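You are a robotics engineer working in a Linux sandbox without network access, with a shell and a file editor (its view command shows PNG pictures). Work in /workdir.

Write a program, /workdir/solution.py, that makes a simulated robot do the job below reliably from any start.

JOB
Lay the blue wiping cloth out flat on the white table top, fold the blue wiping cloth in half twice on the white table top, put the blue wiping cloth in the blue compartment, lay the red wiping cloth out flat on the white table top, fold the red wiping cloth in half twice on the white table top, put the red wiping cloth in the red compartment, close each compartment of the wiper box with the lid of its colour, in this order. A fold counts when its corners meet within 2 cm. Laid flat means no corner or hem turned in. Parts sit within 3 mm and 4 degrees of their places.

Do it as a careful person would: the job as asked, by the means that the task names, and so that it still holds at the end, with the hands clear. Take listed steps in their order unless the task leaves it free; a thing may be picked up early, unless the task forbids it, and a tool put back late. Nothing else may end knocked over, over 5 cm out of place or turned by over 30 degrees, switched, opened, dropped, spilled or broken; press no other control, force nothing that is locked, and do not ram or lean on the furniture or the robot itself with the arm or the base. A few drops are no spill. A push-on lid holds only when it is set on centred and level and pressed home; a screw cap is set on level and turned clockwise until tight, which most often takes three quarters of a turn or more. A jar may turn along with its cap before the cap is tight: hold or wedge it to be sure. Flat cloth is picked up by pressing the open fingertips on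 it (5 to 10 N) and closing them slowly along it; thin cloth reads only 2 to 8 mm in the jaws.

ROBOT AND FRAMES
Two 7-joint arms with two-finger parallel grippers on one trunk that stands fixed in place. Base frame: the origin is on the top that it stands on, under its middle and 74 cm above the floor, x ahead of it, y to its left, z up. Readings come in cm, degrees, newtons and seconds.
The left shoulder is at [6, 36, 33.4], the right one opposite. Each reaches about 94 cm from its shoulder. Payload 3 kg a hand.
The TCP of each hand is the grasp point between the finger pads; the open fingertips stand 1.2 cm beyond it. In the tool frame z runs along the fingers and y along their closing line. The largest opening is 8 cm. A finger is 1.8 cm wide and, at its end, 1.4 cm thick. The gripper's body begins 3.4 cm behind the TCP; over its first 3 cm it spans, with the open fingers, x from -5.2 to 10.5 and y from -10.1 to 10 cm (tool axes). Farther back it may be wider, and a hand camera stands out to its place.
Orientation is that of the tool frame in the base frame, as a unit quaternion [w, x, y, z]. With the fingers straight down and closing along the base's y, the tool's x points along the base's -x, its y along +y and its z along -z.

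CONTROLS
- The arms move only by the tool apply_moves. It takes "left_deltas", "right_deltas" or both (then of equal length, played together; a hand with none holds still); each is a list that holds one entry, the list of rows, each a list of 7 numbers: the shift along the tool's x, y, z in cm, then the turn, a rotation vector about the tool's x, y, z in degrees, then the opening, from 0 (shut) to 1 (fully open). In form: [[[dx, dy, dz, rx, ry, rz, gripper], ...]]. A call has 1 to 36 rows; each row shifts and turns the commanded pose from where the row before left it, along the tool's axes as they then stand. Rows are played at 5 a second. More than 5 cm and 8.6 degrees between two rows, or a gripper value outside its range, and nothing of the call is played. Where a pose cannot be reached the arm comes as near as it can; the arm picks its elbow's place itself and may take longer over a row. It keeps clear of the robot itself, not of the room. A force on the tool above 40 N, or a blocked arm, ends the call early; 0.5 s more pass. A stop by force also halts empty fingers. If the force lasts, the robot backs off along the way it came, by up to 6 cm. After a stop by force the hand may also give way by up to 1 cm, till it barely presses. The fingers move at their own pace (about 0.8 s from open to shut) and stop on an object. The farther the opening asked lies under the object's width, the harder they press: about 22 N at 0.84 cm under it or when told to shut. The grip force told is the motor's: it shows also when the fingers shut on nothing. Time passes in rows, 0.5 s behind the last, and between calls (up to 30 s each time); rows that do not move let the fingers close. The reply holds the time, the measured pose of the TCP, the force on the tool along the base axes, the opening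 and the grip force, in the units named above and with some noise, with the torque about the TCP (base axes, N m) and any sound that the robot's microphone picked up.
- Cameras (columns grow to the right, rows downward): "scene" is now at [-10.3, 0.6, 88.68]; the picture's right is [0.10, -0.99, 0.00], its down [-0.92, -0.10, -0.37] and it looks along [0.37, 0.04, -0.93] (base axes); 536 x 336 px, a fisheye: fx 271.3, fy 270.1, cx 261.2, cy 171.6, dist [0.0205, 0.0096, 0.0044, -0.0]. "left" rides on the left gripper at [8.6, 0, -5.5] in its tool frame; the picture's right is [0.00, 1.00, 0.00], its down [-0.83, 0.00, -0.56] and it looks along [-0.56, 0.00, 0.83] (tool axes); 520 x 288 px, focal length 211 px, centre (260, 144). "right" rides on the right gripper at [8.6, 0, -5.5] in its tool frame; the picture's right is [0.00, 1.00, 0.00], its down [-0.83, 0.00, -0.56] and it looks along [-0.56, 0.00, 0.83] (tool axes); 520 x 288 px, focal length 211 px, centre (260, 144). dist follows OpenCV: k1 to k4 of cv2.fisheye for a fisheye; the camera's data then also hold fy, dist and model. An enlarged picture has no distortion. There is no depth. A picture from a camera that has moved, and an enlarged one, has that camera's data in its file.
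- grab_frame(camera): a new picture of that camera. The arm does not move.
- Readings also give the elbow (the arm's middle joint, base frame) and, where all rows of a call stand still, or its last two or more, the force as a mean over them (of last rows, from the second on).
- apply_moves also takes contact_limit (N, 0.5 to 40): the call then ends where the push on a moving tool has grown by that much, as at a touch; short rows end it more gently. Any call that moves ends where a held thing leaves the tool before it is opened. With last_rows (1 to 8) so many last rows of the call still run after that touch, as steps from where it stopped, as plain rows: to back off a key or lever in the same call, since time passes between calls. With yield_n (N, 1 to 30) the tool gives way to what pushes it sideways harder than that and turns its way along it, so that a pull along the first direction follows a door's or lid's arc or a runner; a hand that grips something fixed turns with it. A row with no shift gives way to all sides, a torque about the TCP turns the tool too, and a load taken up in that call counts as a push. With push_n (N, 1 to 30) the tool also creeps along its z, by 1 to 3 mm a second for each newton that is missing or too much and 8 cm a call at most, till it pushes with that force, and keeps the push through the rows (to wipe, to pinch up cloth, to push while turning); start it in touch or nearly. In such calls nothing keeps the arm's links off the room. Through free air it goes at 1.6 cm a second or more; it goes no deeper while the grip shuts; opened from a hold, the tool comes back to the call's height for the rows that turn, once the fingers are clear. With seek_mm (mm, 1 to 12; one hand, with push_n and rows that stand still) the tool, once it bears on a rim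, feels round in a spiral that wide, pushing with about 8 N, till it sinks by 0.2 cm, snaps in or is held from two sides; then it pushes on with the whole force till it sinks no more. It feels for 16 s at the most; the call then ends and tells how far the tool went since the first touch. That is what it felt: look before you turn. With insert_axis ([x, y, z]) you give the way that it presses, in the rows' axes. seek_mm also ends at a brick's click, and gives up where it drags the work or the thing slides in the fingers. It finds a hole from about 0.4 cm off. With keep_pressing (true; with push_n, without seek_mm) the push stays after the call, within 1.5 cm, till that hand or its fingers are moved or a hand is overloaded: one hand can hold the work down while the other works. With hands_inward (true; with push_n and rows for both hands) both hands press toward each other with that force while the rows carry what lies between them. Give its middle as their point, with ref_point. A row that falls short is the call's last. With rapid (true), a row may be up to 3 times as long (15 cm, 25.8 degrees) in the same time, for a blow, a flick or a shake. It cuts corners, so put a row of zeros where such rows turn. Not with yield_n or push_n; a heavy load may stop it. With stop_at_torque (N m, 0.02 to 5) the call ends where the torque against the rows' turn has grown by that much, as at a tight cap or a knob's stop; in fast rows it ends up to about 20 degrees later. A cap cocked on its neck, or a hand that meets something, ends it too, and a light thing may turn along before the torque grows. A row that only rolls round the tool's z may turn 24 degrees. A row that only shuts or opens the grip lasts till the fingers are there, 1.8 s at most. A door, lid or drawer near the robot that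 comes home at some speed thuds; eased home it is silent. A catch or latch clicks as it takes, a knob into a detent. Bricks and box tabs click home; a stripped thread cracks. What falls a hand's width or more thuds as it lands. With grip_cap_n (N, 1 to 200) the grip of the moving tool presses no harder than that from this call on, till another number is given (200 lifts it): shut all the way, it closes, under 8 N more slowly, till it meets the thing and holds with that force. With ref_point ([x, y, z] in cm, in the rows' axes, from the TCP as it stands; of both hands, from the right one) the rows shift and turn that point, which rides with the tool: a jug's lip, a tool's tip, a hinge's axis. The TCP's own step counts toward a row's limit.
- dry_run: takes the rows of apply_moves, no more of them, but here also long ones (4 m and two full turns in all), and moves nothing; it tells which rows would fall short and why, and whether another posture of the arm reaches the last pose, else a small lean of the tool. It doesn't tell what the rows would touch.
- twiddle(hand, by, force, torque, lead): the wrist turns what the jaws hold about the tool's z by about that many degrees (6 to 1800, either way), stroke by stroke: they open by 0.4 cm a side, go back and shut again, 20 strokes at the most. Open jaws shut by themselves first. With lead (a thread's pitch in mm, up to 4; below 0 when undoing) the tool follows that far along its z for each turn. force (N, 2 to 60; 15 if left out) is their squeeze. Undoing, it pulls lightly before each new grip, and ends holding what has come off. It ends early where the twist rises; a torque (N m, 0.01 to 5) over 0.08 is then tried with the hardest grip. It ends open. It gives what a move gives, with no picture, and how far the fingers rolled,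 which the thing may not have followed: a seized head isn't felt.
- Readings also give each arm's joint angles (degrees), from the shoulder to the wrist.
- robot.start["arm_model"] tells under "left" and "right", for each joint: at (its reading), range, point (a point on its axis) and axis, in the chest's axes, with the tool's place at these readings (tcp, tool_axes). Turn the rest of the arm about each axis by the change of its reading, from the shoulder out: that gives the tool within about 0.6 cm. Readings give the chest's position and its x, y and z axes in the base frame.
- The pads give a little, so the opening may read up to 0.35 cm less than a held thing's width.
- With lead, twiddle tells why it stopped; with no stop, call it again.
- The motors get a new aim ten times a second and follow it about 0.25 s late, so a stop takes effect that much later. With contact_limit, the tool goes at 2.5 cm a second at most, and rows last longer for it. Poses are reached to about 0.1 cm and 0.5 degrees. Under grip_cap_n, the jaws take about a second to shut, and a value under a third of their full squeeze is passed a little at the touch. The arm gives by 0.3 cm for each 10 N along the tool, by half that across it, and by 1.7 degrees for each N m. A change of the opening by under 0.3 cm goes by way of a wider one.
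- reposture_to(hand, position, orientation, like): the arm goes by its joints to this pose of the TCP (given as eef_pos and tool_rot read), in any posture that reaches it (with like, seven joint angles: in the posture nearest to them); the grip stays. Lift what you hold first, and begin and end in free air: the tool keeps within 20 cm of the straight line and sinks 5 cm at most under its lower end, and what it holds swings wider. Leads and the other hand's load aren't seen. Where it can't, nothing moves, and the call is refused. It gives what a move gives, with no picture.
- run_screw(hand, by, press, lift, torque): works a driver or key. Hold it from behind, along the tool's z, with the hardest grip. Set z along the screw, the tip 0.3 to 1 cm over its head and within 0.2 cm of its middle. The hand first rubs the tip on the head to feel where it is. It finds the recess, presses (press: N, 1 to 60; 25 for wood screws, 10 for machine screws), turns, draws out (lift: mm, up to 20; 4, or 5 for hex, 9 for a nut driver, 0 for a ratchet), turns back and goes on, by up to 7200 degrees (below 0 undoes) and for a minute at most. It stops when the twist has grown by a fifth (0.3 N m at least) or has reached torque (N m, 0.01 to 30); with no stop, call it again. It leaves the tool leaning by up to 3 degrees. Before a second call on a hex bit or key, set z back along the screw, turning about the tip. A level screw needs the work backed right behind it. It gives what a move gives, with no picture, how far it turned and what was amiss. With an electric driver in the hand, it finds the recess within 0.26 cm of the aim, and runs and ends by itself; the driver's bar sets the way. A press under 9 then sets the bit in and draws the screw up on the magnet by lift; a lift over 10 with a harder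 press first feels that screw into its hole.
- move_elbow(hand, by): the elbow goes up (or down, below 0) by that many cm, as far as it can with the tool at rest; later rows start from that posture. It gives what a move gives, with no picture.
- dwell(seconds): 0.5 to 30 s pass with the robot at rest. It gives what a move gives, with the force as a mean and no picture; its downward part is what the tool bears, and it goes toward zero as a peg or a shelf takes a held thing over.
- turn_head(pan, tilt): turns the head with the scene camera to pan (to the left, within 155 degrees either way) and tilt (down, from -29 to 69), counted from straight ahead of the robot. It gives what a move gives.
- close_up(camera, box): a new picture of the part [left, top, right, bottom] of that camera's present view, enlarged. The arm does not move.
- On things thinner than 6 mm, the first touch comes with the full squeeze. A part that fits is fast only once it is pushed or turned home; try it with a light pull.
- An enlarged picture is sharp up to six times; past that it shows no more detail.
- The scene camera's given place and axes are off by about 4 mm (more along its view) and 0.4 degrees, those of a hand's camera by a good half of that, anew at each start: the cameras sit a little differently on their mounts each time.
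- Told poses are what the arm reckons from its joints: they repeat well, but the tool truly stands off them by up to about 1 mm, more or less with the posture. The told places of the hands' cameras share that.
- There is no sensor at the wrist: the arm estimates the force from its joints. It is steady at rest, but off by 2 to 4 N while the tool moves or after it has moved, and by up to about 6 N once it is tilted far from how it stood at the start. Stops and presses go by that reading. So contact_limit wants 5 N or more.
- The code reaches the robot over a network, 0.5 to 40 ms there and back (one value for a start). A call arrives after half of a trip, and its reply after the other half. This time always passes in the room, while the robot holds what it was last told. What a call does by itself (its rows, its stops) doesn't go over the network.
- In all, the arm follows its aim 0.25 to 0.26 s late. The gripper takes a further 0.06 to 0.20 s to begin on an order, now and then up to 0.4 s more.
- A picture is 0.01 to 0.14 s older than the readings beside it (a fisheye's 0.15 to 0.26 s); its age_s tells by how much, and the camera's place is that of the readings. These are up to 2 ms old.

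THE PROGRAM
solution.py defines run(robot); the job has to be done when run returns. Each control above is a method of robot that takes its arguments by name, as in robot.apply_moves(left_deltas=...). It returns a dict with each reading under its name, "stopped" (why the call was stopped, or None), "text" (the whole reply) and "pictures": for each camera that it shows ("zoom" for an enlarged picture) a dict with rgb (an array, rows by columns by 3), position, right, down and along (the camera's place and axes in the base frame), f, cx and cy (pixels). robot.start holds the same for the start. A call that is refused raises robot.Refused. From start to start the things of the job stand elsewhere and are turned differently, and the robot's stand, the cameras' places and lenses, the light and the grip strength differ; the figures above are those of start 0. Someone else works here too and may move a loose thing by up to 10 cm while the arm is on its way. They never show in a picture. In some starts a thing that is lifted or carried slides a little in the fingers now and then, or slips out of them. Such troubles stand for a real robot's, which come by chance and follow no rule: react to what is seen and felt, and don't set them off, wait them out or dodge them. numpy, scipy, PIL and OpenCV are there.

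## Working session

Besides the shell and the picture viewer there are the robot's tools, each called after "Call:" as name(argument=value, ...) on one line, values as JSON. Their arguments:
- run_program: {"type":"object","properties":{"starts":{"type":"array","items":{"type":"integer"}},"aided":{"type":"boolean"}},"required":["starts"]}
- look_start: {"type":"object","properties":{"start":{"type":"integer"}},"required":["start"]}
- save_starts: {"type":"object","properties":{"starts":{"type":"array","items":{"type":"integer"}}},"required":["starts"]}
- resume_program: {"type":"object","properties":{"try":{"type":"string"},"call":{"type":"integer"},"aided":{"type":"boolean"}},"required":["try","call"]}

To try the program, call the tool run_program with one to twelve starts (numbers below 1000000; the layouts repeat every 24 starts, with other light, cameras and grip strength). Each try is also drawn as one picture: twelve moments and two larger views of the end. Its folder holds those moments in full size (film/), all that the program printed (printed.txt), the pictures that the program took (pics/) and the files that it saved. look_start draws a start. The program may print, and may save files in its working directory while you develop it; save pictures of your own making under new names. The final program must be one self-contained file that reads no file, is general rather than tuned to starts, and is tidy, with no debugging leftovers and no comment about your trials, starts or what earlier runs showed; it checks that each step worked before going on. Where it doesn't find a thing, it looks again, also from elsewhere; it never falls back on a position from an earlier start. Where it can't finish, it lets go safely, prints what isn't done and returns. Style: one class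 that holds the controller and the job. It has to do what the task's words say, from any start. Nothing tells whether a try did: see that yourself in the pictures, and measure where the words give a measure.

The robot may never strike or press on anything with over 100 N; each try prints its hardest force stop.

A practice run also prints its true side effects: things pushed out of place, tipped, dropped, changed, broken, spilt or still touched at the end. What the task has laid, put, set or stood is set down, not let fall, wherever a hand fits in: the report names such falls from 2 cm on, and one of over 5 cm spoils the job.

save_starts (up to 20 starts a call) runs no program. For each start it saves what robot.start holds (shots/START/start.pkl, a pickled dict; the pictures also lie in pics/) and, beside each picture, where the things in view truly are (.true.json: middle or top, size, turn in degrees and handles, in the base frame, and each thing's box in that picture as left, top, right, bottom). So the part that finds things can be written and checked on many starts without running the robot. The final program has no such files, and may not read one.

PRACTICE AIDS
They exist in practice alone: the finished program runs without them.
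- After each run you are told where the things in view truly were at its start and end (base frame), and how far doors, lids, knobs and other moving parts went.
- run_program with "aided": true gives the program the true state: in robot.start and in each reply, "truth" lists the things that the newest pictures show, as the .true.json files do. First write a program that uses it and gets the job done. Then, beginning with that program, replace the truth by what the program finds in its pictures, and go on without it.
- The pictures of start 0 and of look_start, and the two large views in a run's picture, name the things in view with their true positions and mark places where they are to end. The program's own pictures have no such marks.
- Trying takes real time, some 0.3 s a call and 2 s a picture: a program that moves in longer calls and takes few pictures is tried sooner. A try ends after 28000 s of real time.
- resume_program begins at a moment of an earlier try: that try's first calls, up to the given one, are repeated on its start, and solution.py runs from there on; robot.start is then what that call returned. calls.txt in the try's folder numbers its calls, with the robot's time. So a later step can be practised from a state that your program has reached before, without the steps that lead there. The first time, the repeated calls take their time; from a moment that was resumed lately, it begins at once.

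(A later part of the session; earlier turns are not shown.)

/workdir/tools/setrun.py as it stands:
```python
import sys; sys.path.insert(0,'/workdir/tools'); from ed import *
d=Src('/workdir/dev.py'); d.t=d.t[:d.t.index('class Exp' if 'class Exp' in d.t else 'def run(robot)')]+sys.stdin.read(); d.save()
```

```bash
cd /workdir; sed -n 330,680p core.py
```

```text
    def facets(self, view):
        """The flat pieces of a cloth, largest first: whole squares of the check that share one lattice."""
        squares = []
        for outline in self.outlines(view, view.plain, 12):
            middle, sides, angle = cv2.minAreaRect(outline)
            if 3.5 < min(sides) and max(sides) < 5.4 and cv2.contourArea(outline) > 0.8 * sides[0] * sides[1]:
                squares.append((np.array(middle), angle))
        facets = []
        while squares:
            found = [(*squares.pop(), (0, 0))]
            for middle, angle, cell in found:
                for turn, (di, dj) in enumerate(WAYS):
                    expected = middle + CELL * heading(angle + 90 * turn)
                    for index, (other, other_angle) in enumerate(squares):
                        other_angle = nearest_turn(other_angle, angle, 90)
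                        if np.linalg.norm(other - expected) < 0.9 and abs(other_angle - angle) < 12:
                            found.append((squares.pop(index)[0], other_angle, (cell[0] + di, cell[1] + dj)))
                            break
            middles, angles, cells = (np.array(column) for column in zip(*found))
            seen, ideal = (middles - middles.mean(0)) @ [1, 1j], (cells - cells.mean(0)) @ [1, 1j]
            first = heading(np.angle(seen @ ideal.conj(), deg=True) if len(found) > 1 else angles[0])
            axes = np.array([first, across(first)])
            facets.append(SimpleNamespace(axes=axes, cells=cells, middles=middles,
                                          origin=middles.mean(0) - CELL * cells.mean(0) @ axes))
        return sorted(facets, key=lambda facet: -len(facet.cells))

    def borders_table(self, cloth, middle, outward):
        """Whether bare table lies beyond that side of a square of the check."""
        band = [middle + depth * outward + along * across(outward) for depth in (3.2, 4.2) for along in (-1.5, 0, 1.5)]
        return self.sample(cloth, cloth.mask, np.array(band)).sum() <= 1

    def hems(self, cloth):
        """Stretches of the outline that run along a row of flat squares; free counts the squares that reach it."""
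        hems = []
        for facet, way in product(cloth.facets, WAYS):
            outward = way @ facet.axes
            row = facet.middles[facet.cells @ way == (facet.cells @ way).max()]
            places = (cloth.outline - row.mean(0)) @ np.transpose([outward, across(outward)])
            places = np.roll(places, -np.argmin(np.hypot(places[:, 0] - CELL / 2, 4 * places[:, 1])), 0)
            astray = np.abs(places[:, 0] - places[0, 0]) > 1.6 + 0.12 * np.abs(places[:, 1])
            if 1 < places[0, 0] < 7 and astray.any():
                hems.append(SimpleNamespace(middle=row.mean(0), outward=outward, squares=len(row),
                                            places=places[np.arange(-np.argmax(astray[::-1]), np.argmax(astray))],
                                            free=sum(self.borders_table(cloth, middle, outward) for middle in row)))
        return hems

    def rectangle(self, cloth, cells):
        """Where the largest facet lies if it spans that many squares, and how far the outline strays from that."""
        if not cloth.facets:
            return None
        facet = cloth.facets[0]
        span = np.ptp(facet.cells, axis=0) + 1
        if sorted(span) != sorted(cells):
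            return None
        middle = facet.origin + CELL * (facet.cells.min(0) + facet.cells.max(0)) / 2 @ facet.axes
        border = [np.roll([side, along], k) for k in (0, 1) for side in (-1, 1) for along in np.linspace(-1, 1, 31)]
        border = middle + (border * (span * CELL / 2 - 0.25)) @ facet.axes
        # Hems stand up a little, so the scene camera sees them farther off than the squares.
        depths = np.array([cv2.pointPolygonTest(cloth.outline, tuple(point + 0.3 * AHEAD), True) for point in border])
        return SimpleNamespace(middle=middle, axes=facet.axes[np.argsort(-span)], squares=len(facet.cells),
                               border=border, depths=depths, lack=-depths.min(), excess=depths.max())

    def fits(self, cloth, cells, lack, excess):
        """Whether the cloth lies as a rectangle of that many squares, with its edge no farther in or out than that."""
        shape = self.rectangle(cloth, cells)
        return bool(shape) and shape.squares >= 0.83 * np.prod(cells) and shape.lack < lack and shape.excess < excess

    def read_pad(self, view):
        """The top of a cloth folded twice: a square whose four white lines run on between eight more plain ones."""
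        lines = [np.roll([side, along], k) for k in (0, 1) for side in (-2.5, 2.5) for along in np.linspace(-6.3, 6.3, 25)]
        insides = list(product((-5.8, -4, 0, 4, 5.8), repeat=2))
        far_from_lines = cv2.erode(view.plain, disc(1.3 * view.scale))
        for facet in view.facets:
            for middle in facet.middles:
                if (self.sample(view, far_from_lines, middle + lines @ facet.axes).mean() < 0.05
                        and self.sample(view, view.plain, middle + insides @ facet.axes).mean() > 0.9):
                    return SimpleNamespace(middle=middle, axes=facet.axes, view=view)
        return None

    def neat_pad(self, cloth):
        """The cloth as seen from straight above, if it is folded twice and its layers cover each other; else None."""
        view = self.top_view(self.look_down(cloth.middle), cloth.middle - 12, cloth.middle + 12, 10, 0.9)
        pad = self.read_cloth(view, cloth.colour) and self.read_pad(view)
        if not pad:
            return None
        pad.spine = max(*pad.axes, *-pad.axes, key=lambda axis: axis @ self.held_edge)
        places = (view.outline - pad.middle) @ np.transpose([pad.spine, across(pad.spine)])
        self.extents = np.r_[places.max(0), -places.min(0)]
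        # What the upper half has too much at the spine, the lower half lacks at the hems.
        return pad if np.abs(places).max() < 9.2 and places[:, 0].max() < 8.4 else None

    # ------------------------------------------------------------------ handling cloth

    def grasp_pose(self, hand, xy, closing, yaw_near=None, lean=(0, 0), gap=4):
        """The pose above a pinch that closes along that line, or None where the hand cannot work."""
        yaw = nearest_turn(bearing(closing) - 90, -70 * SIDE[hand] if yaw_near is None else yaw_near, 180)
        body = max((x * heading(yaw) + y * across(heading(yaw)))[1] for x in (-10.5, 5.2) for y in (-10, 10))
        easy = self.easy_lean(hand, xy)
        if (not 19 < np.linalg.norm(xy - SHOULDER[hand]) < 76 or abs(easy @ unit(closing)) > 12
                or xy[0] > self.table_end - 2 or xy[1] + body > self.box_side):
            return None
        return pose(xy, 10, yaw, easy @ heading(yaw) * heading(yaw) + lean, gap)

    def cloth_shift(self, hand, cloth):
        """How well the hand's camera knows the cloth again, and how far off from where the scene camera saw it."""
        xy = self.aim[hand][:2]
        view = self.mark_cloth(self.top_view(self.picture(hand), xy - 7, xy + 6.95, 10, cloth.height), cloth.colour)
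        expected = cv2.getRectSubPix(cloth.plain.astype(np.float32), (190, 190), tuple((xy - 0.05 - cloth.low) * 10))
        blurred = [cv2.GaussianBlur(layer.astype(np.float32), (0, 0), 2.5) for layer in (expected, view.plain)]
        match = cv2.resize(cv2.matchTemplate(*blurred, cv2.TM_CCOEFF_NORMED), (255, 255), interpolation=cv2.INTER_CUBIC)
        _, likeness, _, place = cv2.minMaxLoc(match)
        return likeness, (127 - np.array(place)) / 50

    def pinch(self, grasps, cloth=None, thickness=0.0, force=8, slowly=False, draw=(0, 0), ease=0):
        """Press the open fingertips on the cloth and shut them; with a view of it, check and trim the aim first.

        From a gap of ease on they no longer press: a taller pleat would lean over and jam crosswise between them.
        """
        if not self.travel(grasps):
            return False
        spots = {hand: grasp[:2] for hand, grasp in grasps.items()}
        if cloth:
            sightings = {hand: self.cloth_shift(hand, cloth) for hand in grasps}
            best, shift = max(sightings.values(), key=lambda sighting: sighting[0])
            if best < 0.7 or min(likeness for likeness, _ in sightings.values()) < 0.55:
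                return False
            for hand, (likeness, own_shift) in sightings.items():
                closing = across(heading(grasps[hand][3]))
                spots[hand] = spots[hand] + shift + (likeness > 0.9) * (own_shift - shift) @ closing * closing
            self.scene_shift = np.clip(self.scene_shift + 0.5 * shift, -2, 2)
        hover = TOUCH + thickness + 0.8
        self.move({hand: [pose(xy, hover + 2), pose(z=hover)] for hand, xy in spots.items()}, step=3, hold=1)
        self.press(spots, TOUCH + thickness, force)
        self.shut(grasps, ease, slowly, draw)
        if ease:
            self.move({hand: [pose(z=self.position(hand)[2] + self.up)] for hand in grasps})
            self.move({hand: [pose(z=self.aim[hand][2] + 0.03, gap=0)] for hand in grasps}, step=0.13, hold=1)
        self.move({hand: [pose(z=self.position(hand)[2] + 1.5, gap=0)] for hand in grasps})
        return self.holding(grasps)

    def press(self, spots, height, force):
        """Lower hands that hover over these spots to that height, and on until each bears with about that force."""
        def load(hand):
            give = self.position(hand)[2] - self.aim[hand][2]
            return (give / GIVE + self.state[hand + "_wrist_force"][2]) / 2

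        for hand in spots:
            self.aim[hand][:3] = self.position(hand) - (0, 0, GIVE * max(0, self.state[hand + "_wrist_force"][2] - 4))
        wanted = {hand: force + np.clip(load(hand), -2, 2) for hand in spots}
        steps = {hand: self.aim[hand][2] - height if load(hand) < 5 else 0 for hand in spots}
        for _ in range(6):
            self.move({hand: [pose(xy, max(0.8, self.aim[hand][2] - steps[hand]))] for hand, xy in spots.items()}, step=0.3)
            steps = {hand: (wanted[hand] - load(hand)) * GIVE * 1.2 for hand in spots}
            if all(abs(step) < 0.08 for step in steps.values()):
                break

    def shut(self, hands, gap, slowly, draw=(0, 0)):
        """Shut the jaws to that gap while the hands go on by draw. Rows at rest wait for the fingers, which is slower."""
        def strokes():
            return int(max(0, max(map(self.width, hands)) - gap) / (0.4 if any(draw) else 0.65)) + 1

        changes = {hand: pose(draw, 0 if slowly else 0.03, 0, (0, 0), gap - self.aim[hand][6]) for hand in hands}
        paths = {hand: self.aim[hand] + np.linspace(0, change, strokes() + 1) for hand, change in changes.items()}
        for _ in range(7):
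            if self.move({hand: path[-strokes():] for hand, path in paths.items()}):
                break
            for path in paths.values():
                path[:, 2] += 0.05

    def holding(self, hands):
        return all(self.width(hand) > EMPTY for hand in hands)

    def let_go(self):
        """Set whatever the hands still hold down on the work place, and open them."""
        shut = [hand for hand in HANDS if self.aim[hand][6] < 1]
        if not shut:
            return
        if any(self.holding([hand]) and self.aim[hand][2] > 7 for hand in shut):
            shift = (self.table_end - 20, self.lane) - np.mean([self.aim[hand][:2] for hand in shut], 0)
            self.move({hand: [pose(self.aim[hand][:2] + shift), pose(z=5)] for hand in shut}, step=3)
        self.move({hand: [pose(gap=6), pose(z=max(self.aim[hand][2], 10))] for hand in shut})

    def lead_pair(self, stations, splay=0, **options):
        """Lead both hands, as far apart as they are, through poses of their middle; at a yaw of 0 they stand abreast."""
        apart = self.aim["left"][:2] - self.aim["right"][:2]
        half = np.linalg.norm(apart) / 2 - 0.05
        paths = {hand: [] for hand in HANDS}
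        for station, hand in product(stations, HANDS):
            outward = SIDE[hand] * across(heading(station[3]))
            yaw = self.aim[hand][3] + station[3] - bearing(-across(apart))
            paths[hand].append(pose(station[:2] + half * outward, station[2], yaw, station[4:6] + splay * outward, station[6]))
        return self.move(paths, **options)

    def carry_pair(self, goal, splay=0):
        """Lift what both hands hold and carry it, evenly taut, to that pose of their middle."""
        start = (self.aim["left"] + self.aim["right"]) / 2
        start[3] = bearing(across(self.aim["right"][:2] - self.aim["left"][:2]))
        stations = np.linspace(start, goal, 7)
        stations[:, :2] = start[:2] + np.linspace(0, 1, 7)[:, None] ** 1.5 * (goal - start)[:2]
        stations[:, 2] = np.interp(range(7), [0, 4], [start[2], goal[2]])
        return self.lead_pair(stations[1:], splay, hold=3) and self.holding(HANDS)

    def release_pair(self, station, way, splay):
        """Open both hands and move them on, so that the rear fingers stroke the pinched edge flat; then lift them."""
        self.held_edge = way
        lean = min(0, 1.5 * station[4:6] @ way) * way
        stations = [pose(station[:2] + ahead * way, station[2] + rise, station[3], lean + share * (station[4:6] - lean), 3.2)
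                    for ahead, rise, share in ((0.5, 0, 1), (3, -0.2, 0.4), (6, -0.3, 0), (5, 5, 0), (-8, 8, 0))]
        return self.lead_pair(stations[:3], splay, step=1.3) and self.lead_pair(stations[3:], splay)

    def draw_in(self, length, height, y, splay=0, turn=0):
        """Let that length of cloth hang just past the table's far edge and draw it in: the edge wipes its hems out."""
        edge = np.array([self.table_end, y])
        above = pose(edge + 4 * AHEAD, length + 3.5, 0, (-10, 0), 0)
        ramp = ((4, 0.65 * length), (-0.1 * length, 0.4 * length), (-0.5 * length, height + 0.08 * length))
        stations = [pose(edge + x * AHEAD, z, 0, (-20, 0), 0) for x, z in ramp]
        if turn:
            pivot = edge - (length - 2) * AHEAD - 14 * LEFT
            stations += [pose(pivot + 14 * across(heading(yaw)), height, yaw, -20 * heading(yaw), 0)
                         for yaw in np.linspace(0, turn, 5)]
            stations += [stations[-1] + pose(-6 * heading(turn), 0, 0, (0, 0), 0)]
        else:       # near the trunk the wrists have to lean away from it
            stations += [pose(edge - (length + 4) * AHEAD, height, 0, (np.interp(length, [13, 27], [-20, 8]), 0), 0)]
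        if self.carry_pair(above, splay) and self.lead_pair(stations, splay, step=2.5) and self.holding(HANDS):
            return self.release_pair(stations[-1], -heading(turn), splay)
        # Whichever hand still has the cloth must haul all of it up, or it would slide off the table.
        inward = (self.table_end - 20 - (self.aim["left"][0] + self.aim["right"][0]) / 2) * AHEAD
        self.move({hand: [pose(self.aim[hand][:2] + inward, 36, lean=SIDE[hand] * splay * LEFT)] for hand in HANDS}, step=3)
        return False

    @staticmethod
    def arm_room(right, left):
        """How near either hand comes to the line from the other shoulder to its hand."""
        shares = np.linspace(0, 1, 40)[:, None]
        return min(np.linalg.norm(SHOULDER[hand] + shares * (own - SHOULDER[hand]) - other, axis=1).min()
                   for hand, own, other in (("right", right, left), ("left", left, right)))

    def hem_plan(self, hem):
        """Pinches for both hands on a hem, as clear of its ends as there is room; None if there is too little."""
        outs, alongs = hem.places.T
        for inset in (4.7, 3.5, 2.3):
            ends = [np.argmin(np.abs(alongs - end) - 0.2 * outs) for end in (alongs.min() + inset, alongs.max() - inset)]
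            spots = [hem.middle + (min(outs[end], 2.3 if hem.free else 7) - 0.9) * hem.outward
                     + alongs[end] * across(hem.outward) for end in ends]
            right, left = max(spots, spots[::-1], key=lambda pair: self.arm_room(*pair))
            room, along = self.arm_room(right, left), unit(left - right)
            splay = np.clip(2 * (21 - room), 0, 15)
            yaw = nearest_turn(bearing(along), 90, 360)
            grasps = {hand: self.grasp_pose(hand, xy, hem.outward, yaw - 90 - 90 * SIDE[hand], SIDE[hand] * splay * along)
                      for hand, xy in zip(HANDS, (right, left))}
            needed = 12 if along[1] > 0.5 and right[0] + left[0] > 72 else 13.8
            if room > needed and all(grasp is not None for grasp in grasps.values()):
                worth = np.ptp(alongs) + hem.squares + 2 * hem.free + 2 * along[1] - 6 * hem.outward @ self.held_edge
                return SimpleNamespace(grasps=grasps, splay=splay, worth=worth)
        return None

    def tip_grasp(self, hand, cloth, origin, least=0):
        """A pinch behind the tip that lies farthest from the origin, by choice a sharp and flat one; or None."""
        choices = []
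        for tip in cv2.convexHull(cv2.approxPolyDP(cloth.outline, 1.0, True))[:, 0]:
            ring = tip + 4 * heading(np.arange(0, 360, 5)).T
            covered = ring[self.sample(cloth, cloth.mask, ring) > 0]
            if len(covered) < 6:
                continue
            inward = unit(covered.mean(0) - tip)
            spot = tip + 3.2 * inward
            # Cloth rises between the fingers best when they close along its weave.
            weave = [axis for facet in cloth.facets for axis in facet.axes
                     if np.linalg.norm(facet.middles - spot, axis=1).min() < 2]
            closing = max(weave, key=lambda axis: abs(axis @ across(inward)), default=across(inward))
            grasp = self.grasp_pose(hand, spot, closing, self.outward_yaw(hand, inward))
            if grasp is not None and np.linalg.norm(spot - origin) > least:
                worth = np.linalg.norm(tip - origin) + 4 * bool(weave) - 0.12 * max(18, len(covered))
                choices.append((worth + 2 * self.chance.random(), grasp))
        return max(choices, key=lambda choice: choice[0], default=(0, None))[1]

    @staticmethod
    def outward_yaw(hand, inward):
        """The yaw that has the hand's camera over the tip of the cloth, as far as the wrist turns."""
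        return -SIDE[hand] * np.clip(nearest_turn(-SIDE[hand] * bearing(inward), 70, 360), 20, 120)

    def pinch_tip(self, hand, cloth, origin, least=0):
        """Pinch a tip of the cloth, and try it again with wider jaws if they come up empty."""
        grasp = self.tip_grasp(hand, cloth, origin, least)
        return grasp is not None and any(self.pinch({hand: np.r_[grasp[:6], gap]}, thickness=0.2) for gap in (4, 5.5))

    def open_up(self, cloth):
        """Trail the cloth out from one of its tips; unless that frees a hem, spread it between this tip and its tail."""
        if not self.pinch_tip("right", cloth, cloth.middle + 3 * self.held_edge):
            return False
        end = np.array([self.table_end - 16, self.lane - 25])
        trail = [pose(end + before * LEFT, height) for before, height in TRAIL]
        hang = [pose(np.maximum(self.aim["right"][:2], (44, -np.inf)), 20, lean=(0, 0)),
                pose(end + 25 * LEFT, 43, 90), pose(trail[0][:2], 41)]
        if not (self.move({"right": hang}, step=4, hold=4) and self.move({"right": trail}, step=3.5)):
            return False
        self.held_edge = -LEFT
        cloth = self.find_cloth(cloth.colour)
        if not cloth or any(hem.free > 2 and self.hem_plan(hem) for hem in self.hems(cloth)):
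            return True
        if not self.pinch_tip("left", cloth, end, 15):
            return False
        apart = np.linalg.norm(self.aim["left"][:2] - end)
        return self.draw_in(np.interp(apart, [25, 35], [27, 21]), 2.8, self.lane + 1)

    def stroke(self, cloth):
        """Stroke outward over each place where the edge of a nearly flat cloth is turned in."""
        square, done = self.rectangle(cloth, (6, 6)), []
        for depth, point in sorted(zip(square.depths, square.border), key=lambda entry: entry[0]):
            if depth > -1.2 or any(np.linalg.norm(point - other) < 8 for other in done):
                continue
            done.append(point)
            outward = unit(point - square.middle)
            hand = min(HANDS, key=lambda hand: abs(np.linalg.norm(point - SHOULDER[hand]) - 50))
            start = self.grasp_pose(hand, point - min(16, 5 - 2 * depth) * outward, across(outward), gap=0)
            if start is not None and self.travel({hand: start}):
                self.move({hand: [pose(z=TOUCH + 1)]})
                self.move({hand: [pose(z=TOUCH + 0.2), pose(point + outward), pose(z=3)]}, step=0.8)
            self.park()
        return bool(done)

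    def corner_stands_up(self, cloth):
        """Look from beyond it at the far right corner, which both folds leave on top with nothing to weigh it down."""
        square = self.rectangle(cloth, (6, 6))
        corner = max(square.border, key=lambda point: point @ (AHEAD - LEFT))
        outward = unit(corner - square.middle)
        self.move({"right": self.arc("right", pose(corner + 7 * outward, 15, bearing(-outward), (0, 0), 8), 15)}, hold=2)
        seen = self.read_cloth(self.top_view(self.picture("right"), corner - 12, corner + 12, 10), cloth.colour)
        if not seen or not seen.facets:
            return False
        inner = corner - 10.25 * outward
        inner = min(seen.facets[0].middles, key=lambda middle: np.linalg.norm(middle - inner))
        self.shortfall = 10.25 - ((seen.outline - inner) @ outward).max()
        return self.shortfall > 1.7

    def clear_work_place(self, colour, cloth):
        """Set the other cloth aside if it is in the way and there is room; tell whether anything was tried."""
        outline = self.rough_outline(colour)
        aside = np.array([self.table_end - 17, self.lane - 42])
        if outline is None or not ((outline[:, 0] > 18) & (outline[:, 1] > self.lane - 26)).any():
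            return False
        if cloth.outline[:, 1].min() < self.lane - 31 or cloth.middle[1] < self.lane - 12:
            return False
        spot = outline.mean(0)
        spot = SHOULDER["right"] + unit(spot - SHOULDER["right"]) * max(21, np.linalg.norm(spot - SHOULDER["right"]))
        if self.pinch({"right": self.grasp_pose("right", spot, across(spot - SHOULDER["right"]), 40, gap=7)}, thickness=0.4, force=3):
            via = SHOULDER["right"] + 24 * AHEAD
            self.move({"right": [pose(z=12), pose(via, 14, 0, self.easy_lean("right", via) * 1.2),
                                 pose(aside + 4 * AHEAD, 14, lean=(0, 0)), pose(aside, 5)]})
        return True
```

```bash
cd /workdir; sed -n 680,980p core.py
```

```text
        return True

    def smooth(self, cloth, afresh, misses):
        """Spread the cloth from a hem, by choice the one across from the last; else open it up."""
        plans = list(filter(None, map(self.hem_plan, self.hems(cloth))))
        if not plans or afresh:
            return self.open_up(cloth)
        plan = max(plans, key=lambda plan: plan.worth + (5 + 10 * misses) * self.chance.random())
        return self.pinch(plan.grasps, cloth) and self.draw_in(27, 2.4, self.lane + 3.5, plan.splay)

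    def fold(self, cloth, layers):
        """Lift the cloth by both ends of its middle line and lay the two hanging halves down together."""
        if layers == 1:
            shape = self.rectangle(cloth, (6, 6))
            crease, reach, gap, splay = max(shape.axes, key=lambda axis: abs(axis[1])), 13.2, 3.8, 0
        else:
            shape = self.rectangle(cloth, (6, 3))
            crease, reach, gap, splay = shape.axes[1], self.reach2, self.gap2, 16
        crease = crease * np.sign(crease[1])
        grasps = {hand: self.grasp_pose(hand, shape.middle + reach * SIDE[hand] * crease, across(crease),
                                        bearing(crease) - 90 - 90 * SIDE[hand], splay * SIDE[hand] * crease, gap)
                  for hand in HANDS}
        if any(grasp is None for grasp in grasps.values()) or self.arm_room(*(grasps[hand][:2] for hand in HANDS)) < 11:
            return False
        if not self.pinch(grasps, cloth, 0.2 * (layers - 1), 6 + 2 * layers, slowly=True, ease=self.ease * (layers - 1)):
            return False
        if layers == 1:     # the strip is turned so that both hands reach its own middle line
            return self.draw_in(13, 2.6, self.lane + 6, turn=45)
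        return self.draw_in(13, 3, self.lane, splay)

    def stow(self, pad):
        """Take the folded cloth by its spine and draw it, always borne from below, over the wall into its compartment."""
        seat, spine = self.find_seat(pad.view.colour), pad.spine
        if not seat:
            return False
        lean = np.linalg.norm(self.easy_lean("left", seat.middle))
        grasp = self.grasp_pose("left", pad.middle + self.bite * spine, spine, bearing(-across(spine)), 2 * spine - lean * across(spine), 4.8)
        if grasp is None or not self.pinch({"left": grasp}, pad.view, 0.4 + lean / 100, draw=-2.4 * spine):
            return False
        way = across(heading(seat.angle))
        turn = [pose(pad.middle + 4.5 * heading(yaw + 90) + 8 * share * way, 5, yaw, lean * heading(yaw))
                for share, yaw in np.linspace((0, grasp[3]), (1, seat.angle), 5)]
        arrived = self.move({"left": turn + [pose(seat.middle + ahead * way, z) for ahead, z in STOW_LAY]}, step=1.6)
        self.held_edge = heading(self.aim["left"][3] + 90)
        return arrived and self.move({"left": [pose(gap=2.5), pose(), pose(z=12)]}, step=1.5)

    def lies_stowed(self, colour):
        """Whether the folded cloth lies clear of the walls of its compartment, with no hem slipped out from under it."""
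        camera = self.look_down(self.seats[colour].middle)
        seat = self.read_seat(camera, self.seats[colour])
        if not seat:
            return False
        view = self.top_view(camera, seat.middle - 11, seat.middle + 11, 10, 1.3)
        pad = self.read_cloth(view, colour) and self.read_pad(view)
        if not pad:
            return False
        walls = np.transpose([heading(seat.angle), heading(seat.angle + 90)])
        bright = view.image.min(2)
        white = np.argwhere((bright > 1.95 * np.median(bright[view.plain > 0])).T) / view.scale + view.low
        from_wall = OPENING / 2 - np.abs((white - seat.middle) @ walls).max(1)
        white = white[(from_wall > -0.6) & (np.abs(from_wall - 0.3) > 0.35)]       # the foot of the walls is pale too
        corners = pad.middle + 7.5 * (WAYS + np.roll(WAYS, 1, 0)) @ pad.axes
        self.extents = [np.percentile(np.abs((white - pad.middle) @ pad.axes.T), 99.95), np.abs((corners - seat.middle) @ walls).max()]
        return self.extents[0] < 9.3 and self.extents[1] < OPENING / 2 + 1.3

    def fetch_back(self, colour):
        """Lift a cloth that has come undone out of its compartment and bring it back to the work place."""
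        seat = self.seats[colour]
        lean = np.linalg.norm(self.easy_lean("left", seat.middle))
        spot = seat.middle - 2 * self.chance.random() * LEFT
        grasp = pose(spot, 12, seat.angle - 40, 1.2 * lean * heading(seat.angle - 40), 6)
        if self.pinch({"left": grasp}, thickness=0.5 + lean / 100):
            self.move({"left": [pose(z=15), pose(spot + 8 * AHEAD, 40, lean=(20, 0)),
                                pose((self.table_end - 20, self.lane), lean=(0, 0))]}, step=2.5)

    # ------------------------------------------------------------------ box and lids

    def fit_square(self, view, layer, middle, angle, side, edges=(0, 90, 180, 270)):
        """Settle a square onto the edges where a layer falls off outward; None unless they are all there."""
        turns, alongs = (grid.ravel() for grid in np.meshgrid(edges, np.linspace(-7, 7, 11), indexing="ij"))
        for reach in (2.5, 1.0, 0.5):
            outward, sideways = heading(angle + turns).T, heading(angle + turns + 90).T
            depths = np.arange(-reach, reach, 0.025)
            points = middle + (side / 2 + depths[:, None, None]) * outward + alongs[:, None] * sideways
            profiles = np.mean([self.sample(view, layer, points + slide * sideways) for slide in np.arange(-0.6, 0.7, 0.1)], 0)
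            falls = profiles[:-8] - profiles[8:]
            offsets = depths[falls.argmax(0) + 4]
            effects = np.c_[outward, -np.radians(alongs), np.full(len(turns), 0.5)]
            change = np.zeros(4)
            for tolerance in (2, 1, 0.5, 0.25, 0.12, 0.06, 0.06):
                weights = 1 / np.hypot(tolerance, offsets - effects @ change)
                change = np.linalg.lstsq(effects * weights[:, None], offsets * weights, rcond=None)[0]
            middle, angle, side = middle + change[:2], angle + change[2], side + change[3]
        seen = (np.abs(offsets - effects @ change) < 0.2) & (falls.max(0) > 0.04)
        seen = seen.reshape(len(edges), -1).mean(1).min()
        return SimpleNamespace(middle=middle, angle=angle, side=side, seen=seen) if seen > 0.5 else None

    def look_down(self, xy, z=21, yaw=0):
        """A picture of the left hand's camera from straight above that point."""
        self.move({"left": self.arc("left", pose(xy + 4 * heading(yaw), z, yaw, 34 * heading(yaw), 8), 15)}, hold=2)
        return self.picture("left")

    def read_seat(self, camera, guess):
        """The opening of a compartment, which is darker than its rim."""
        view = self.top_view(camera, guess.middle - 14, guess.middle + 14, 20, RIM)
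        seat = self.fit_square(view, -view.image.min(2), guess.middle, guess.angle, OPENING)
        return seat if seat and abs(seat.side - OPENING) < 0.6 else None

    def squares_in_sight(self, camera, colour, height):
        """Rough places of the squares of that colour: a lid, turned as its dark handle is, or a compartment."""
        view = self.top_view(camera, (0, self.lane + 10), (self.table_end + 10, self.lane + 100), 5, height)
        bright, tint = view.image.max(2), self.tint(view, colour)
        centre = (np.argwhere(disc(51)) - 25) / 5
        squares = []
        for outline in self.outlines(view, self.painted(view, colour, 0.15), 150):
            middle, sides, angle = cv2.minAreaRect(outline)
            levels = self.sample(view, bright, middle + centre)
            handle = centre[(levels < 0.8 * np.median(levels)) & (self.sample(view, tint, middle + centre) < 0.12)]
            has_handle = len(handle) > 80
            bar = bearing(np.linalg.eigh(np.cov(handle.T))[1][:, 1]) if has_handle else 0
            if 16 < min(sides) and max(sides) < 25:
                squares.append(SimpleNamespace(middle=np.array(middle), angle=nearest_turn(angle, bar, 90),
                                               side=np.mean(sides), has_handle=has_handle))
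        return squares

    def search(self, colour, has_handle):
        """Look over the box and what lies beside it, from one place after the other."""
        for x, y in ((36, 24), (28, 38), (46, 36), (36, 8)):
            camera = self.look_down(np.array([x, self.box_side + y]), 38)
            yield from (square for square in self.squares_in_sight(camera, colour, 1) if square.has_handle == has_handle)

    def find_seat(self, colour):
        """The exact place of an open compartment, or None."""
        for guess in chain([self.seats[colour]], self.search(colour, False)):
            seat = self.read_seat(self.look_down(guess.middle), guess)
            if seat:
                self.seats[colour] = seat
                return seat
        return None

    def calibrate(self):
        """See one compartment from opposite turns of the hand: what differs is the error of its camera."""
        for hand in HANDS:
            self.centre_camera(hand)
        seat = self.find_seat("blue")
        cameras = [self.look_down(seat.middle, yaw=yaw) for yaw in (90, -90)] if seat else []
        seen = [self.read_seat(camera, seat) for camera in cameras]
        if seen and all(seen):
            error = (seen[1].middle - seen[0].middle) / 2
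            nearer = (cameras[0]["position"][2] - RIM) * (1 - 2 * OPENING / (seen[0].side + seen[1].side))
            self.hand_errors["left"] += [error @ cameras[0]["right"][:2], error @ cameras[0]["down"][:2], nearer]

    def read_lid(self, camera, colour, guess, height, edges=(0, 90, 180, 270)):
        """The exact place of a lid, with the height of its plate from how large it looks."""
        view = self.top_view(camera, guess.middle - 15, guess.middle + 15, 20, height)
        chroma = view.image[..., 2 * (colour == "blue")] - view.image[..., 1]
        lid = self.fit_square(view, chroma, guess.middle, guess.angle, guess.side, edges)
        if lid:
            place = camera["position"] + (np.r_[lid.middle, height] - camera["position"]) * LID / lid.side
            lid.middle, lid.top, lid.colour = place[:2], place[2], colour
        return lid

    def find_lid(self, colour, near=None):
        """A lid as seen from straight above it, or None."""
        for guess in chain(filter(None, [near]), self.search(colour, True)):
            above = guess.middle
            for _ in range(3):
                camera = self.look_down(above)
                lids = [square for square in self.squares_in_sight(camera, colour, 3) if square.has_handle]
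                if not lids:
                    break
                lid = self.read_lid(camera, colour, lids[0], 3)
                if lid and np.linalg.norm(lid.middle - above) < 3:
                    return lid
                above = lids[0].middle
        return None

    @staticmethod
    def lid_grip(place, top, gap):
        """The pose on the handle of a lid at that place; the wrist leans along the handle, away from the shoulder."""
        yaw = nearest_turn(place.angle, bearing(place.middle - SHOULDER["left"]) - 5, 180)
        return pose(place.middle, top + 1.95, yaw, 28 * heading(yaw), gap)

    def held_lid(self, colour):
        """Where the lid in the hand is, by the three edges that the hand's camera sees; None if it is not there."""
        aim = self.aim["left"]
        guess = SimpleNamespace(middle=aim[:2], angle=aim[3], side=LID)
        if not 1 < self.width("left") < 2.5:
            return None
        return self.read_lid(self.picture("left"), colour, guess, aim[2] - 1.95, edges=(90, 180, 270))

    def move_lid(self, lid, place, top):
        """Take a lid by its handle, trim it over that place, press it down there lightly and let it go."""
        if (self.travel({"left": self.lid_grip(lid, lid.top + 5, 5)}, 15)
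                and self.move({"left": [self.lid_grip(lid, lid.top, 5)]}, step=2, contact_limit=12)
                and self.move({"left": [pose(gap=0)]}) and self.held_lid(lid.colour)):
            self.move({"left": self.arc("left", self.lid_grip(place, RIM + 4, 0), RIM + 6.5)}, step=2.5)
            self.move({"left": [self.lid_grip(place, top + 2, 0)]}, step=1.5, hold=1, contact_limit=12)
            held = self.held_lid(lid.colour)
            trim = place.middle - held.middle if held else 0
            self.move({"left": [pose(place.middle + trim, top + 3.4), pose(z=top + 1.55)]}, step=0.25, contact_limit=10)
        self.move({"left": [pose(gap=5), pose(), pose(z=15)]}, step=2.5)

    def close(self, colour):
        """Set the lid on its compartment until it is seen to sit there, centred and home."""
        for _ in range(9):
            lid = self.find_lid(colour, self.lids.get(colour))
            if not lid:
                return False
            if lid.top < 3:
                self.lid_rests.setdefault(colour, lid)
                place, top = self.find_seat(colour), SEATED
                lid = self.find_lid(colour, lid)
            elif np.linalg.norm(lid.middle - self.seats[colour].middle) < 0.25 and abs(lid.top - SEATED) < 0.25:
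                return True
            else:           # it sits badly and hides its seat, so it goes back to the table first
                place, top = self.lid_rests.get(colour), LID_TOP
            if not lid or not place:
                return False
            self.move_lid(lid, place, top)
            self.lids[colour] = place
        return False

    # ------------------------------------------------------------------ the job

    def put_away(self, colour, other):
        """Look at the cloth and take the step that its shape calls for, until it lies in its compartment."""
        misses = clearings = spreads = turn_overs = 0
        folds, stroked = self.folds0, False       # a shape counts as folded only if the steps before have led to it
        self.held_edge = LEFT
        for _ in range(self.rounds):
            self.park()
            cloth = self.find_cloth(colour)
            if not cloth:
                if misses > 4:
                    return False
                self.fetch_back(colour)
                misses, folds = misses + 1, 0
                continue
            if other and clearings < 4 and self.clear_work_place(other, cloth):
                clearings += 1
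                continue
            stuck = misses % 4 == 3
            flat = not stuck and self.fits(cloth, (6, 6), 1.75 if stroked else 1.35, 2.0)
            stroked = not flat and not stroked and self.fits(cloth, (6, 6), 2.3, 2.0) and self.stroke(cloth)
            if stroked:
                continue
            if flat and turn_overs < 2 and self.corner_stands_up(cloth):
                flat, turn_overs = False, turn_overs + 1
            pad = folds == 2 and not stuck and cloth.area < 280 and self.neat_pad(cloth)
            if pad:
                worked = self.stow(pad)
                if worked and self.lies_stowed(colour):
                    return True
            elif folds and not stuck and self.fits(cloth, (6, 3), 1.5, 1.4):
                worked, folds = self.fold(cloth, 2), 2
            elif flat:
                worked, folds = self.fold(cloth, 1), 1
            else:
                self.park()
                spreads = 0 if cloth.area > 600 else spreads + 1
                worked, folds = self.smooth(cloth, stuck or spreads % 5 == 4, misses % 4), 0
            misses = 0 if worked else misses + 1
        return False

    def get_ready(self):
        """Clear the view, find the box and true up the hand cameras."""
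        self.park()
        for pan in (0, 25, -15, 45):
            self.call("turn_head", pan=pan, tilt=58)
            if self.survey():
                self.calibrate()
                return True
        return False

    def run(self):
        steps = [("find the wiper box", self.get_ready),
                 ("flatten, fold and put away the blue cloth", self.put_away, "blue", "red"),
                 ("flatten, fold and put away the red cloth", self.put_away, "red", None),
                 ("close the blue compartment", self.close, "blue"),
                 ("close the red compartment", self.close, "red"),
                 ("see that the blue lid still sits", self.close, "blue")]
        try:
            while steps and steps[0][1](*steps[0][2:]):
                steps.pop(0)
        except self.robot.Refused as refusal:
            print("The robot refused a move:", refusal)
        self.park()
        for name, *_ in steps:
            print("Not done:", name)


def run(robot):
    WiperJob(robot).run()
```

```bash
cd /workdir; cat dev.py; cat tools/h.sh; cat tools/exp_par.py; ls tools; ls tries | tail -30
```

```text
import time, pickle, os, traceback
def R(x, n=1):
    return str(np.round(np.asarray(x, float), n).tolist()).replace(' ', '')
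class Dev(WiperJob):
    rounds = 40; cap = 1e9; folds0 = 0; extents = shortfall = 0; ease = 3.2; up = 0.25; bite = 6.2; bites = None; gap2 = 5.4; reach2 = 6.1; accept = False; variants = None
    def __init__(s, robot):
        s.lf = open('log.txt', 'w'); s.t0 = time.time(); s.n = 0; s.k = 0; s.truth = {}
        if 'left_eef_pos' not in robot.start: robot.start.update(robot.dwell(seconds=0.5))
        super().__init__(robot)
    def log(s, *a): print('[%d %.0f|%.0f]' % (s.k, s.state['time_s'], time.time() - s.t0), *a, file=s.lf, flush=True)
    def call(s, control, **a):
        s.k += 1
        if s.state['time_s'] > s.cap: raise TimeoutError
        try: r = super().call(control, **a)
        except s.robot.Refused as e: s.log('>> REFUSED', control, e); raise
        if isinstance(r.get('truth'), list): s.truth.update({t['name']: t for t in r['truth']})
        if control in ('apply_moves', 'reposture_to'):
            for h in HANDS:
                if h + '_deltas' in a or a.get('hand') == h:
                    s.log(control[:3], h[0], R(r[h + '_eef_pos'], 2), 'F', R(r[h + '_wrist_force'], 0), 'w', r[h + '_gripper_width'], 'q', R(r[h + '_joint angles'], 0).replace('.0', ''))
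            if r['stopped']: s.log('>> STOP', r['stopped'][:90])
            for l in r['text'].split('\n'):
                if 'reach' in l or 'sound' in l or 'heard' in l: s.log('>> !', l[:200])
        return r
    def tru(s, colour):
        t = s.truth.get(colour + ' wiping cloth')
        if not t: return ''
        c = np.array(t['own_corners']); d = np.sort(np.linalg.norm(c[:, None] - c, axis=2), 1)
        return 'open %.2f top %.1f pair %.1f all %.1f %s' % (t['lies_open'], t['top_z'], d[:, 1].max(), d.max(), R(c))
    def save(s, view, name, marks=()):
        im = np.clip(view.image * 190, 0, 255).astype(np.uint8)
        for p, c in marks: cv2.circle(im, tuple(int(v) for v in (np.asarray(p)[:2] - view.low) * view.scale), 4, c, -1)
        s.n += 1; cv2.imwrite('v%02d_%s.png' % (s.n, name), im.transpose(1, 0, 2)[::-1, ::-1, ::-1])
    def find_cloth(s, colour):
        c = super().find_cloth(colour)
        if c:
            t = s.truth.get(colour + ' wiping cloth')
            s.save(c, 'c%d' % s.k, [(m, (0, 255, 0)) for f in c.facets for m in f.middles] + [(p, (255, 0, 255)) for p in (t['own_corners'] if t else [])])
            q = [(k, s.rectangle(c, k)) for k in ((6, 6), (6, 3), (3, 3))]
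            s.log('>> see v%02d' % s.n, 'area %.0f' % c.area, [len(f.cells) for f in c.facets], *['%s lack %.1f exc %.1f' % (k, r.lack, r.excess) for k, r in q if r], s.tru(colour))
        return c
    def cloth_shift(s, hand, cloth):
        r = super().cloth_shift(hand, cloth); s.log('> shift', hand, R(r[1], 2), '%.2f' % r[0]); return r
    def pinch(s, grasps, *a, **k):
        r = super().pinch(grasps, *a, **k); s.log('>> pinch', r, *['%s %s w%.2f' % (h[0], R(g[[0, 1, 3]], 0).replace('.0', ''), s.width(h)) for h, g in grasps.items()]); return r
    def survey(s):
        r = super().survey(); s.log('> survey' if r else '> NO survey', s.seats and s.box_side, s.table_end); return r
    def tt(s, n):
        t = s.truth.get(n); return '%s %s yaw %s tilt %s' % (n, R(t.get('centre', t.get('top'))), t['yaw'], t.get('tilt')) if t else ''
    def read_seat(s, camera, guess):
        r = super().read_seat(camera, guess); s.log('>> seat', r and R([*r.middle, r.angle, r.side], 2), s.tt('wiper box')); return r
    def read_lid(s, camera, colour, *a, **k):
        r = super().read_lid(camera, colour, *a, **k); s.log('>> lid', r and R([*r.middle, r.angle, r.top], 2), s.tt(colour + ' lid'), s.tt('wiper box')); return r
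    def calibrate(s):
        super().calibrate(); s.log('>> calib', R(list(s.hand_errors.values()), 2))
    def lies_stowed(s, colour):
        s.extents = 0; r = super().lies_stowed(colour)
        s.save(s.top_view(s.state['pictures']['left'], s.seats[colour].middle - 13, s.seats[colour].middle + 13, 10, 1.2), 'box%d' % s.k); s.log('>> inbox', r, R(s.extents), s.tru(colour))
        return r or s.accept
    def stroke(s, q): s.log('>> stroke'); return super().stroke(q)
    def fetch_back(s, c): s.log('>> fetch'); return super().fetch_back(c)
    folding = None
    def corners(s): return np.array(s.truth[s.folding + ' wiping cloth']['own_corners'])
    def fold(s, c, n):
        if n == 2 and s.variants: s.gap2, s.ease, s.up = s.variants[np.random.default_rng().integers(len(s.variants))]
        s.log('>> fold%d' % n, *((s.gap2, s.ease, s.up) if n == 2 else ())); s.folds0 = 0
        if s.truth: s.folding = c.colour; s.c0 = s.corners()
        try: return super().fold(c, n)
        finally: s.folding = None
    filming = False; shots = ()
    def shot(s, hands):
        if not s.filming: return
        s.shots += tuple(cv2.resize(s.call('close_up', camera=h, box=[175, 150, 345, 280])['pictures']['zoom']['rgb'], (300, 230), interpolation=cv2.INTER_AREA) for h in hands)
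        L = list(s.shots) + [s.shots[0] * 0] * (-len(s.shots) % 6)
        cv2.imwrite('shots.png', np.vstack([np.hstack(L[i:i + 6]) for i in range(0, len(L), 6)])[:, :, ::-1])
    rising = False
    def drawn(s, name):
        cr = unit(s.position('left')[:2] - s.position('right')[:2]); o = np.argsort(s.c0[:, :2] @ across(cr)); D = (s.corners() - s.c0)[o, :2]
        s.log('> shut', name, s.width('right'), s.width('left'), 'drawn', R(D @ across(cr)), 'side', R(D @ cr)); s.shot(HANDS)
    def shut(s, hands, gap, *a):
        super().shut(hands, gap, *a)
        if s.folding and gap: s.drawn('tent')
    def stow(s, pad):
        if s.bites: s.bite = np.random.default_rng().choice(s.bites)
        s.log('> bite', s.bite); return super().stow(pad)
    def carry_pair(s, *a):
        if s.folding:
            cr = unit(s.position('left')[:2] - s.position('right')[:2]); m = (s.position('left') + s.position('right'))[:2] / 2
            s.log('> drawn', R((s.c0[:, :2] - m) @ across(cr)), R((s.c0[:, :2] - m) @ cr), R((s.corners()[:, :2] - m) @ across(cr)), R((s.corners()[:, :2] - m) @ cr))
        r = super().carry_pair(*a)
        if s.folding: s.log('> hang', s.width('right'), s.width('left'), R(s.corners()))
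        return r
    def neat_pad(s, c):
        s.extents = 0; r = super().neat_pad(c); s.save(s.top_view(s.state['pictures']['left'], c.middle - 12, c.middle + 12, 10, 0.9), 'pad%d' % s.k)
        s.log('>> pad', bool(r), R(s.extents), s.tru(c.colour))
        if not r and s.accept and np.max(s.extents) < 11 and np.max(s.extents) > 0: return s.last_pad
        return r
    def read_pad(s, v): s.last_pad = super().read_pad(v); return s.last_pad
    def corner_stands_up(s, c):
        s.shortfall = -9; r = super().corner_stands_up(c); t = s.truth.get(c.colour + ' wiping cloth')
        s.log('>> ev cor%.1f' % s.shortfall + ('(%.1f)' % max(t['own_corners'], key=lambda p: p[0] - p[1])[2] if t else '')); return r
    def clear_work_place(s, *a):
        r = super().clear_work_place(*a)
        if r: s.log('>> ev clr')
        return r
    def move_lid(s, lid, *a): s.log('>> ev lid'); return super().move_lid(lid, *a)
    def close(s, c):
        r = super().close(c); s.log('>> ev %s%s@%.0f' % (c, 'OK' if r else 'FAIL', s.state['time_s'])); return r
class Exp(Dev):
    def rows(s, hands, gaps, rises=0, slides=0):
        n = len(gaps); rises = np.linspace(0, rises, n + 1)[1:] + np.arange(1, n + 1) * 0.003; slides = np.linspace(0, slides, n + 1)[1:]
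        return s.move({h: [pose(s.aim[h][:2] + d * SIDE[h] * s.crease, s.aim[h][2] + r, gap=g) for g, r, d in zip(gaps, rises, slides)] for h in hands})
    def to(s, hands, gap, rise=0, slide=0, rep=1):
        g0 = s.aim[hands[0]][6]; n = max(1, int(abs(g0 - gap) / 0.32)); return s.rows(hands, np.repeat(np.linspace(g0, gap, n + 1)[1:], rep), rise, slide)
    def shot(s, hands):
        s.shots += tuple(cv2.resize(s.call('close_up', camera=h, box=[160, 128, 360, 288])['pictures']['zoom']['rgb'], (400, 320), interpolation=cv2.INTER_AREA) for h in hands)
        L = list(s.shots) + [s.shots[0] * 0] * (-len(s.shots) % 4)
        cv2.imwrite('shots.png', (255 * (np.vstack([np.hstack(L[i:i + 4]) for i in range(0, len(L), 4)])[:, :, ::-1] / 255) ** 0.6).astype(np.uint8))
    def look(s, name, hands=('left',)):
        s.shot(hands); D = (s.corners() - s.c0)[s.order, :2]
        s.log('> T', name, s.width('right'), s.width('left'), R(D @ across(s.crease)), R(D @ s.crease))
def run(robot):
    s = Exp(robot); s.park(); s.survey(); col = 'blue'; rng = np.random.default_rng()
    s.folding = col; s.c0 = c0 = s.corners(); s.crease = crease = heading(41.3); L = across(crease); mid = np.array([41.1, -2.9]) + rng.uniform(-.12, .12, 2)
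    s.order = order = np.lexsort((-c0[:, 2], (c0[:, :2] - mid) @ L > 0)); Lh, Rh = ['left'], ['right']; z0 = {}
    def begin(gap, splay=16, reach=(6.1, 6.1), off=0, F=10):
        s.splay = splay
        g = {h: s.grasp_pose(h, mid + r * SIDE[h] * crease + off * (h == 'left') * L, L, bearing(crease) - 90 - 90 * SIDE[h], splay * SIDE[h] * crease, gap) for h, r in zip(HANDS, reach)}
        s.travel(g); s.move({h: [pose(z=4.4), pose(z=2.4)] for h in HANDS}, step=3, hold=1)
        s.press({h: g[h][:2] for h in HANDS}, 1.6, F); z0.update({h: s.position(h)[2] for h in HANDS})
    def up(r, l, step=0.5): s.move({h: [pose(z=z0[h] + u)] for h, u in zip(HANDS, (r, l)) if u is not None}, step=step)
    def hang():
        dz = s.aim['right'][2] - s.aim['left'][2]
        s.move({h: [pose(z=s.aim[h][2] + 15)] for h in HANDS}, step=2, hold=3); s.shot(HANDS); c = s.corners()[order] - s.position('left')
        s.log('>> in', s.width('right'), s.width('left'), R(14.9 - np.hypot(c[:, :2] @ L, c[:, 2])), 'y', R(c[:, :2] @ crease))
    begin(3.6, 14, (6.1, 5.9)); up(None, .08); s.rows(Lh, [3.6] * 5, 0, -1.3); s.look('pushed'); up(None, 1.0); s.rows(Lh, [3.6] * 3, 0, 2.5); up(None, .7)
    s.press({'left': s.aim['left'][:2].copy()}, 1.5, 10); s.look('margin'); s.to(HANDS, 2.2); s.look('2.2'); s.to(HANDS, 1.0); s.look('1.0'); s.to(HANDS, 0); s.look('shut'); up(1.5, 1.5); s.look('up'); hang()

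python3 - "$1" <<'P' | python3 /workdir/tools/setrun.py
import sys; print(open('/workdir/tools/exp_h.py').read().replace('STEPS', sys.argv[1].replace('\n', '\n    ')))
P
class Exp(Dev):
    trial = 0
    def rows(s, hands, gaps, rises=0, slides=0):
        n = len(gaps); rises = np.linspace(0, rises, n + 1)[1:]; slides = np.linspace(0, slides, n + 1)[1:]
        return s.move({h: [pose(s.aim[h][:2] + d * SIDE[h] * s.crease, s.aim[h][2] + r, gap=min(g, s.aim[h][6])) for g, r, d in zip(gaps, rises, slides)] for h in hands})
    def to(s, hands, gap, rise=0, slide=0, rep=1, st=0.55):
        g0 = max(s.aim[h][6] for h in hands); n = max(1, int(abs(g0 - gap) / st)); return s.rows(hands, np.repeat(np.linspace(g0, gap, n + 1)[1:], rep), rise, slide)
    def shot(s, hands):
        s.shots += tuple(cv2.resize(s.call('close_up', camera=h, box=[185, 138, 335, 278])['pictures']['zoom']['rgb'], (225, 210), interpolation=cv2.INTER_AREA) for h in hands)
        cv2.imwrite('t%d.png' % s.trial, (255 * (np.hstack(s.shots)[:, :, ::-1] / 255) ** 0.6).astype(np.uint8))
    def look(s, name, hands=('left',)):
        s.shot(hands); D = (s.corners() - s.c0)[s.order, :2]
        s.log('> T', name, s.width('right'), s.width('left'), R(D @ across(s.crease)), R(D @ s.crease))
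    def line(s, hand, end, span):
        xy = s.position(hand)[:2]; L = across(s.crease); t = np.arange(-9.5, 9.5, .05)
        v = s.mark_cloth(s.top_view(s.picture(hand), xy - 10, xy + 10, 20, 0.3), s.folding)
        pts = xy + t[:, None] * L - SIDE[hand] * np.linspace(-0.3, 1.2, 8)[:, None, None] * s.crease
        tint = cv2.GaussianBlur(s.sample(v, s.tint(v, s.folding), pts).mean(0)[None], (0, 0), 2)[0]; m = s.sample(v, v.mask, pts).mean(0) > 0.5
        exp = end * ((end * t[m]).max() - 4.8) if end else span[1]
        ok = np.abs(t - exp) < span[0]
        return xy + t[ok][tint[ok].argmin()] * L
    def fold(s, cloth, layers):
        if layers == 1: return super().fold(cloth, 1)
        rng = np.random.default_rng(); s.folding = cloth.colour
        shape = s.rectangle(cloth, (6, 3)); s.crease = cr = shape.axes[1] * np.sign(shape.axes[1][1]); L = across(cr)
        s.c0 = s.corners(); s.order = np.lexsort((-s.c0[:, 2], (s.c0[:, :2] - shape.middle) @ L > 0))
        for end in (0, 1, -1):
            name = rng.choice(list(VAR)); P = dict(gap=(3.7, 3.7), first=1.6, total=(6, 6), ease=1.0, up=0, rise=0.4, floor=0, splay=16, reach=(6.1, 6.1), F=10, mid=1.3); P.update(VAR[name])
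            s.trial += 1; s.shots = (); s.c0 = s.corners(); s.log('>> trial', s.trial, name, end)
            off = end * ((end * (s.c0[:, :2] - shape.middle) @ L).max() - 6)
            g = {h: s.grasp_pose(h, shape.middle + off * L + SIDE[h] * r * cr, L, bearing(cr) - 90 - 90 * SIDE[h], P['splay'] * SIDE[h] * cr, gap) for h, r, gap in zip(HANDS, P['reach'], P['gap'])}
            if any(v is None for v in g.values()) or not s.travel(g, 7): break
            spots = {h: s.line(h, end, (1.5, 0)) - end * L for h in HANDS}
            s.move({h: [pose(xy, 4.4), pose(z=2.4)] for h, xy in spots.items()}, step=3, hold=1)
            s.press(spots, 1.6, P['F']); z0 = {h: s.position(h)[2] for h in HANDS}
            s.to(HANDS, P['first']); s.look('first')
            s.move({h: [pose(z=z0[h] + 0.7), pose(gap=P['first'] + total - gap)] for h, total, gap in zip(HANDS, P['total'], P['gap'])})
            s.press(spots, 1.6, P['F']); s.to(HANDS, 2.2); s.look('second')
            s.to(HANDS, P['ease'] or P['mid'])
            if P['ease']: s.move({h: [pose(z=s.position(h)[2] + P['up'])] for h in HANDS})
            s.to(HANDS, P['floor'], P['rise'], st=0.32); s.move({h: [pose()] for h in HANDS}); s.look('shut')
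            s.move({h: [pose(z=z0[h] + 1.6)] for h in HANDS}, step=0.7); s.look('lifted')
            s.move({h: [pose(z=z0[h] + 0.6), pose(gap=4), pose(z=7)] for h in HANDS}, step=1.5)
        s.folding = None; s.done += 1
        if s.done >= DONE or s.state['time_s'] > s.cap - 130: raise TimeoutError
        return True
    done = 0
    def stow(s, pad): return False
VAR = VARS
def run(robot):
    s = Exp(robot); s.cap = CAP
    try: s.run()
    except TimeoutError: pass
cz.py
ds.py
ed.py
exp_f2.py
exp_g.py
exp_h.py
exp_pad.py
exp_page.py
exp_par.py
exp_stow.py
f2stat.py
flatstat.py
h.sh
hang.py
kin.py
last.sh
lg.sh
m.py
off.py
ov.py
overview.py
par.py
pg.sh
rect.py
rl.py
setrun.py
sm.py
stowstat.pyls: cannot access 'tries': No such file or directory
```

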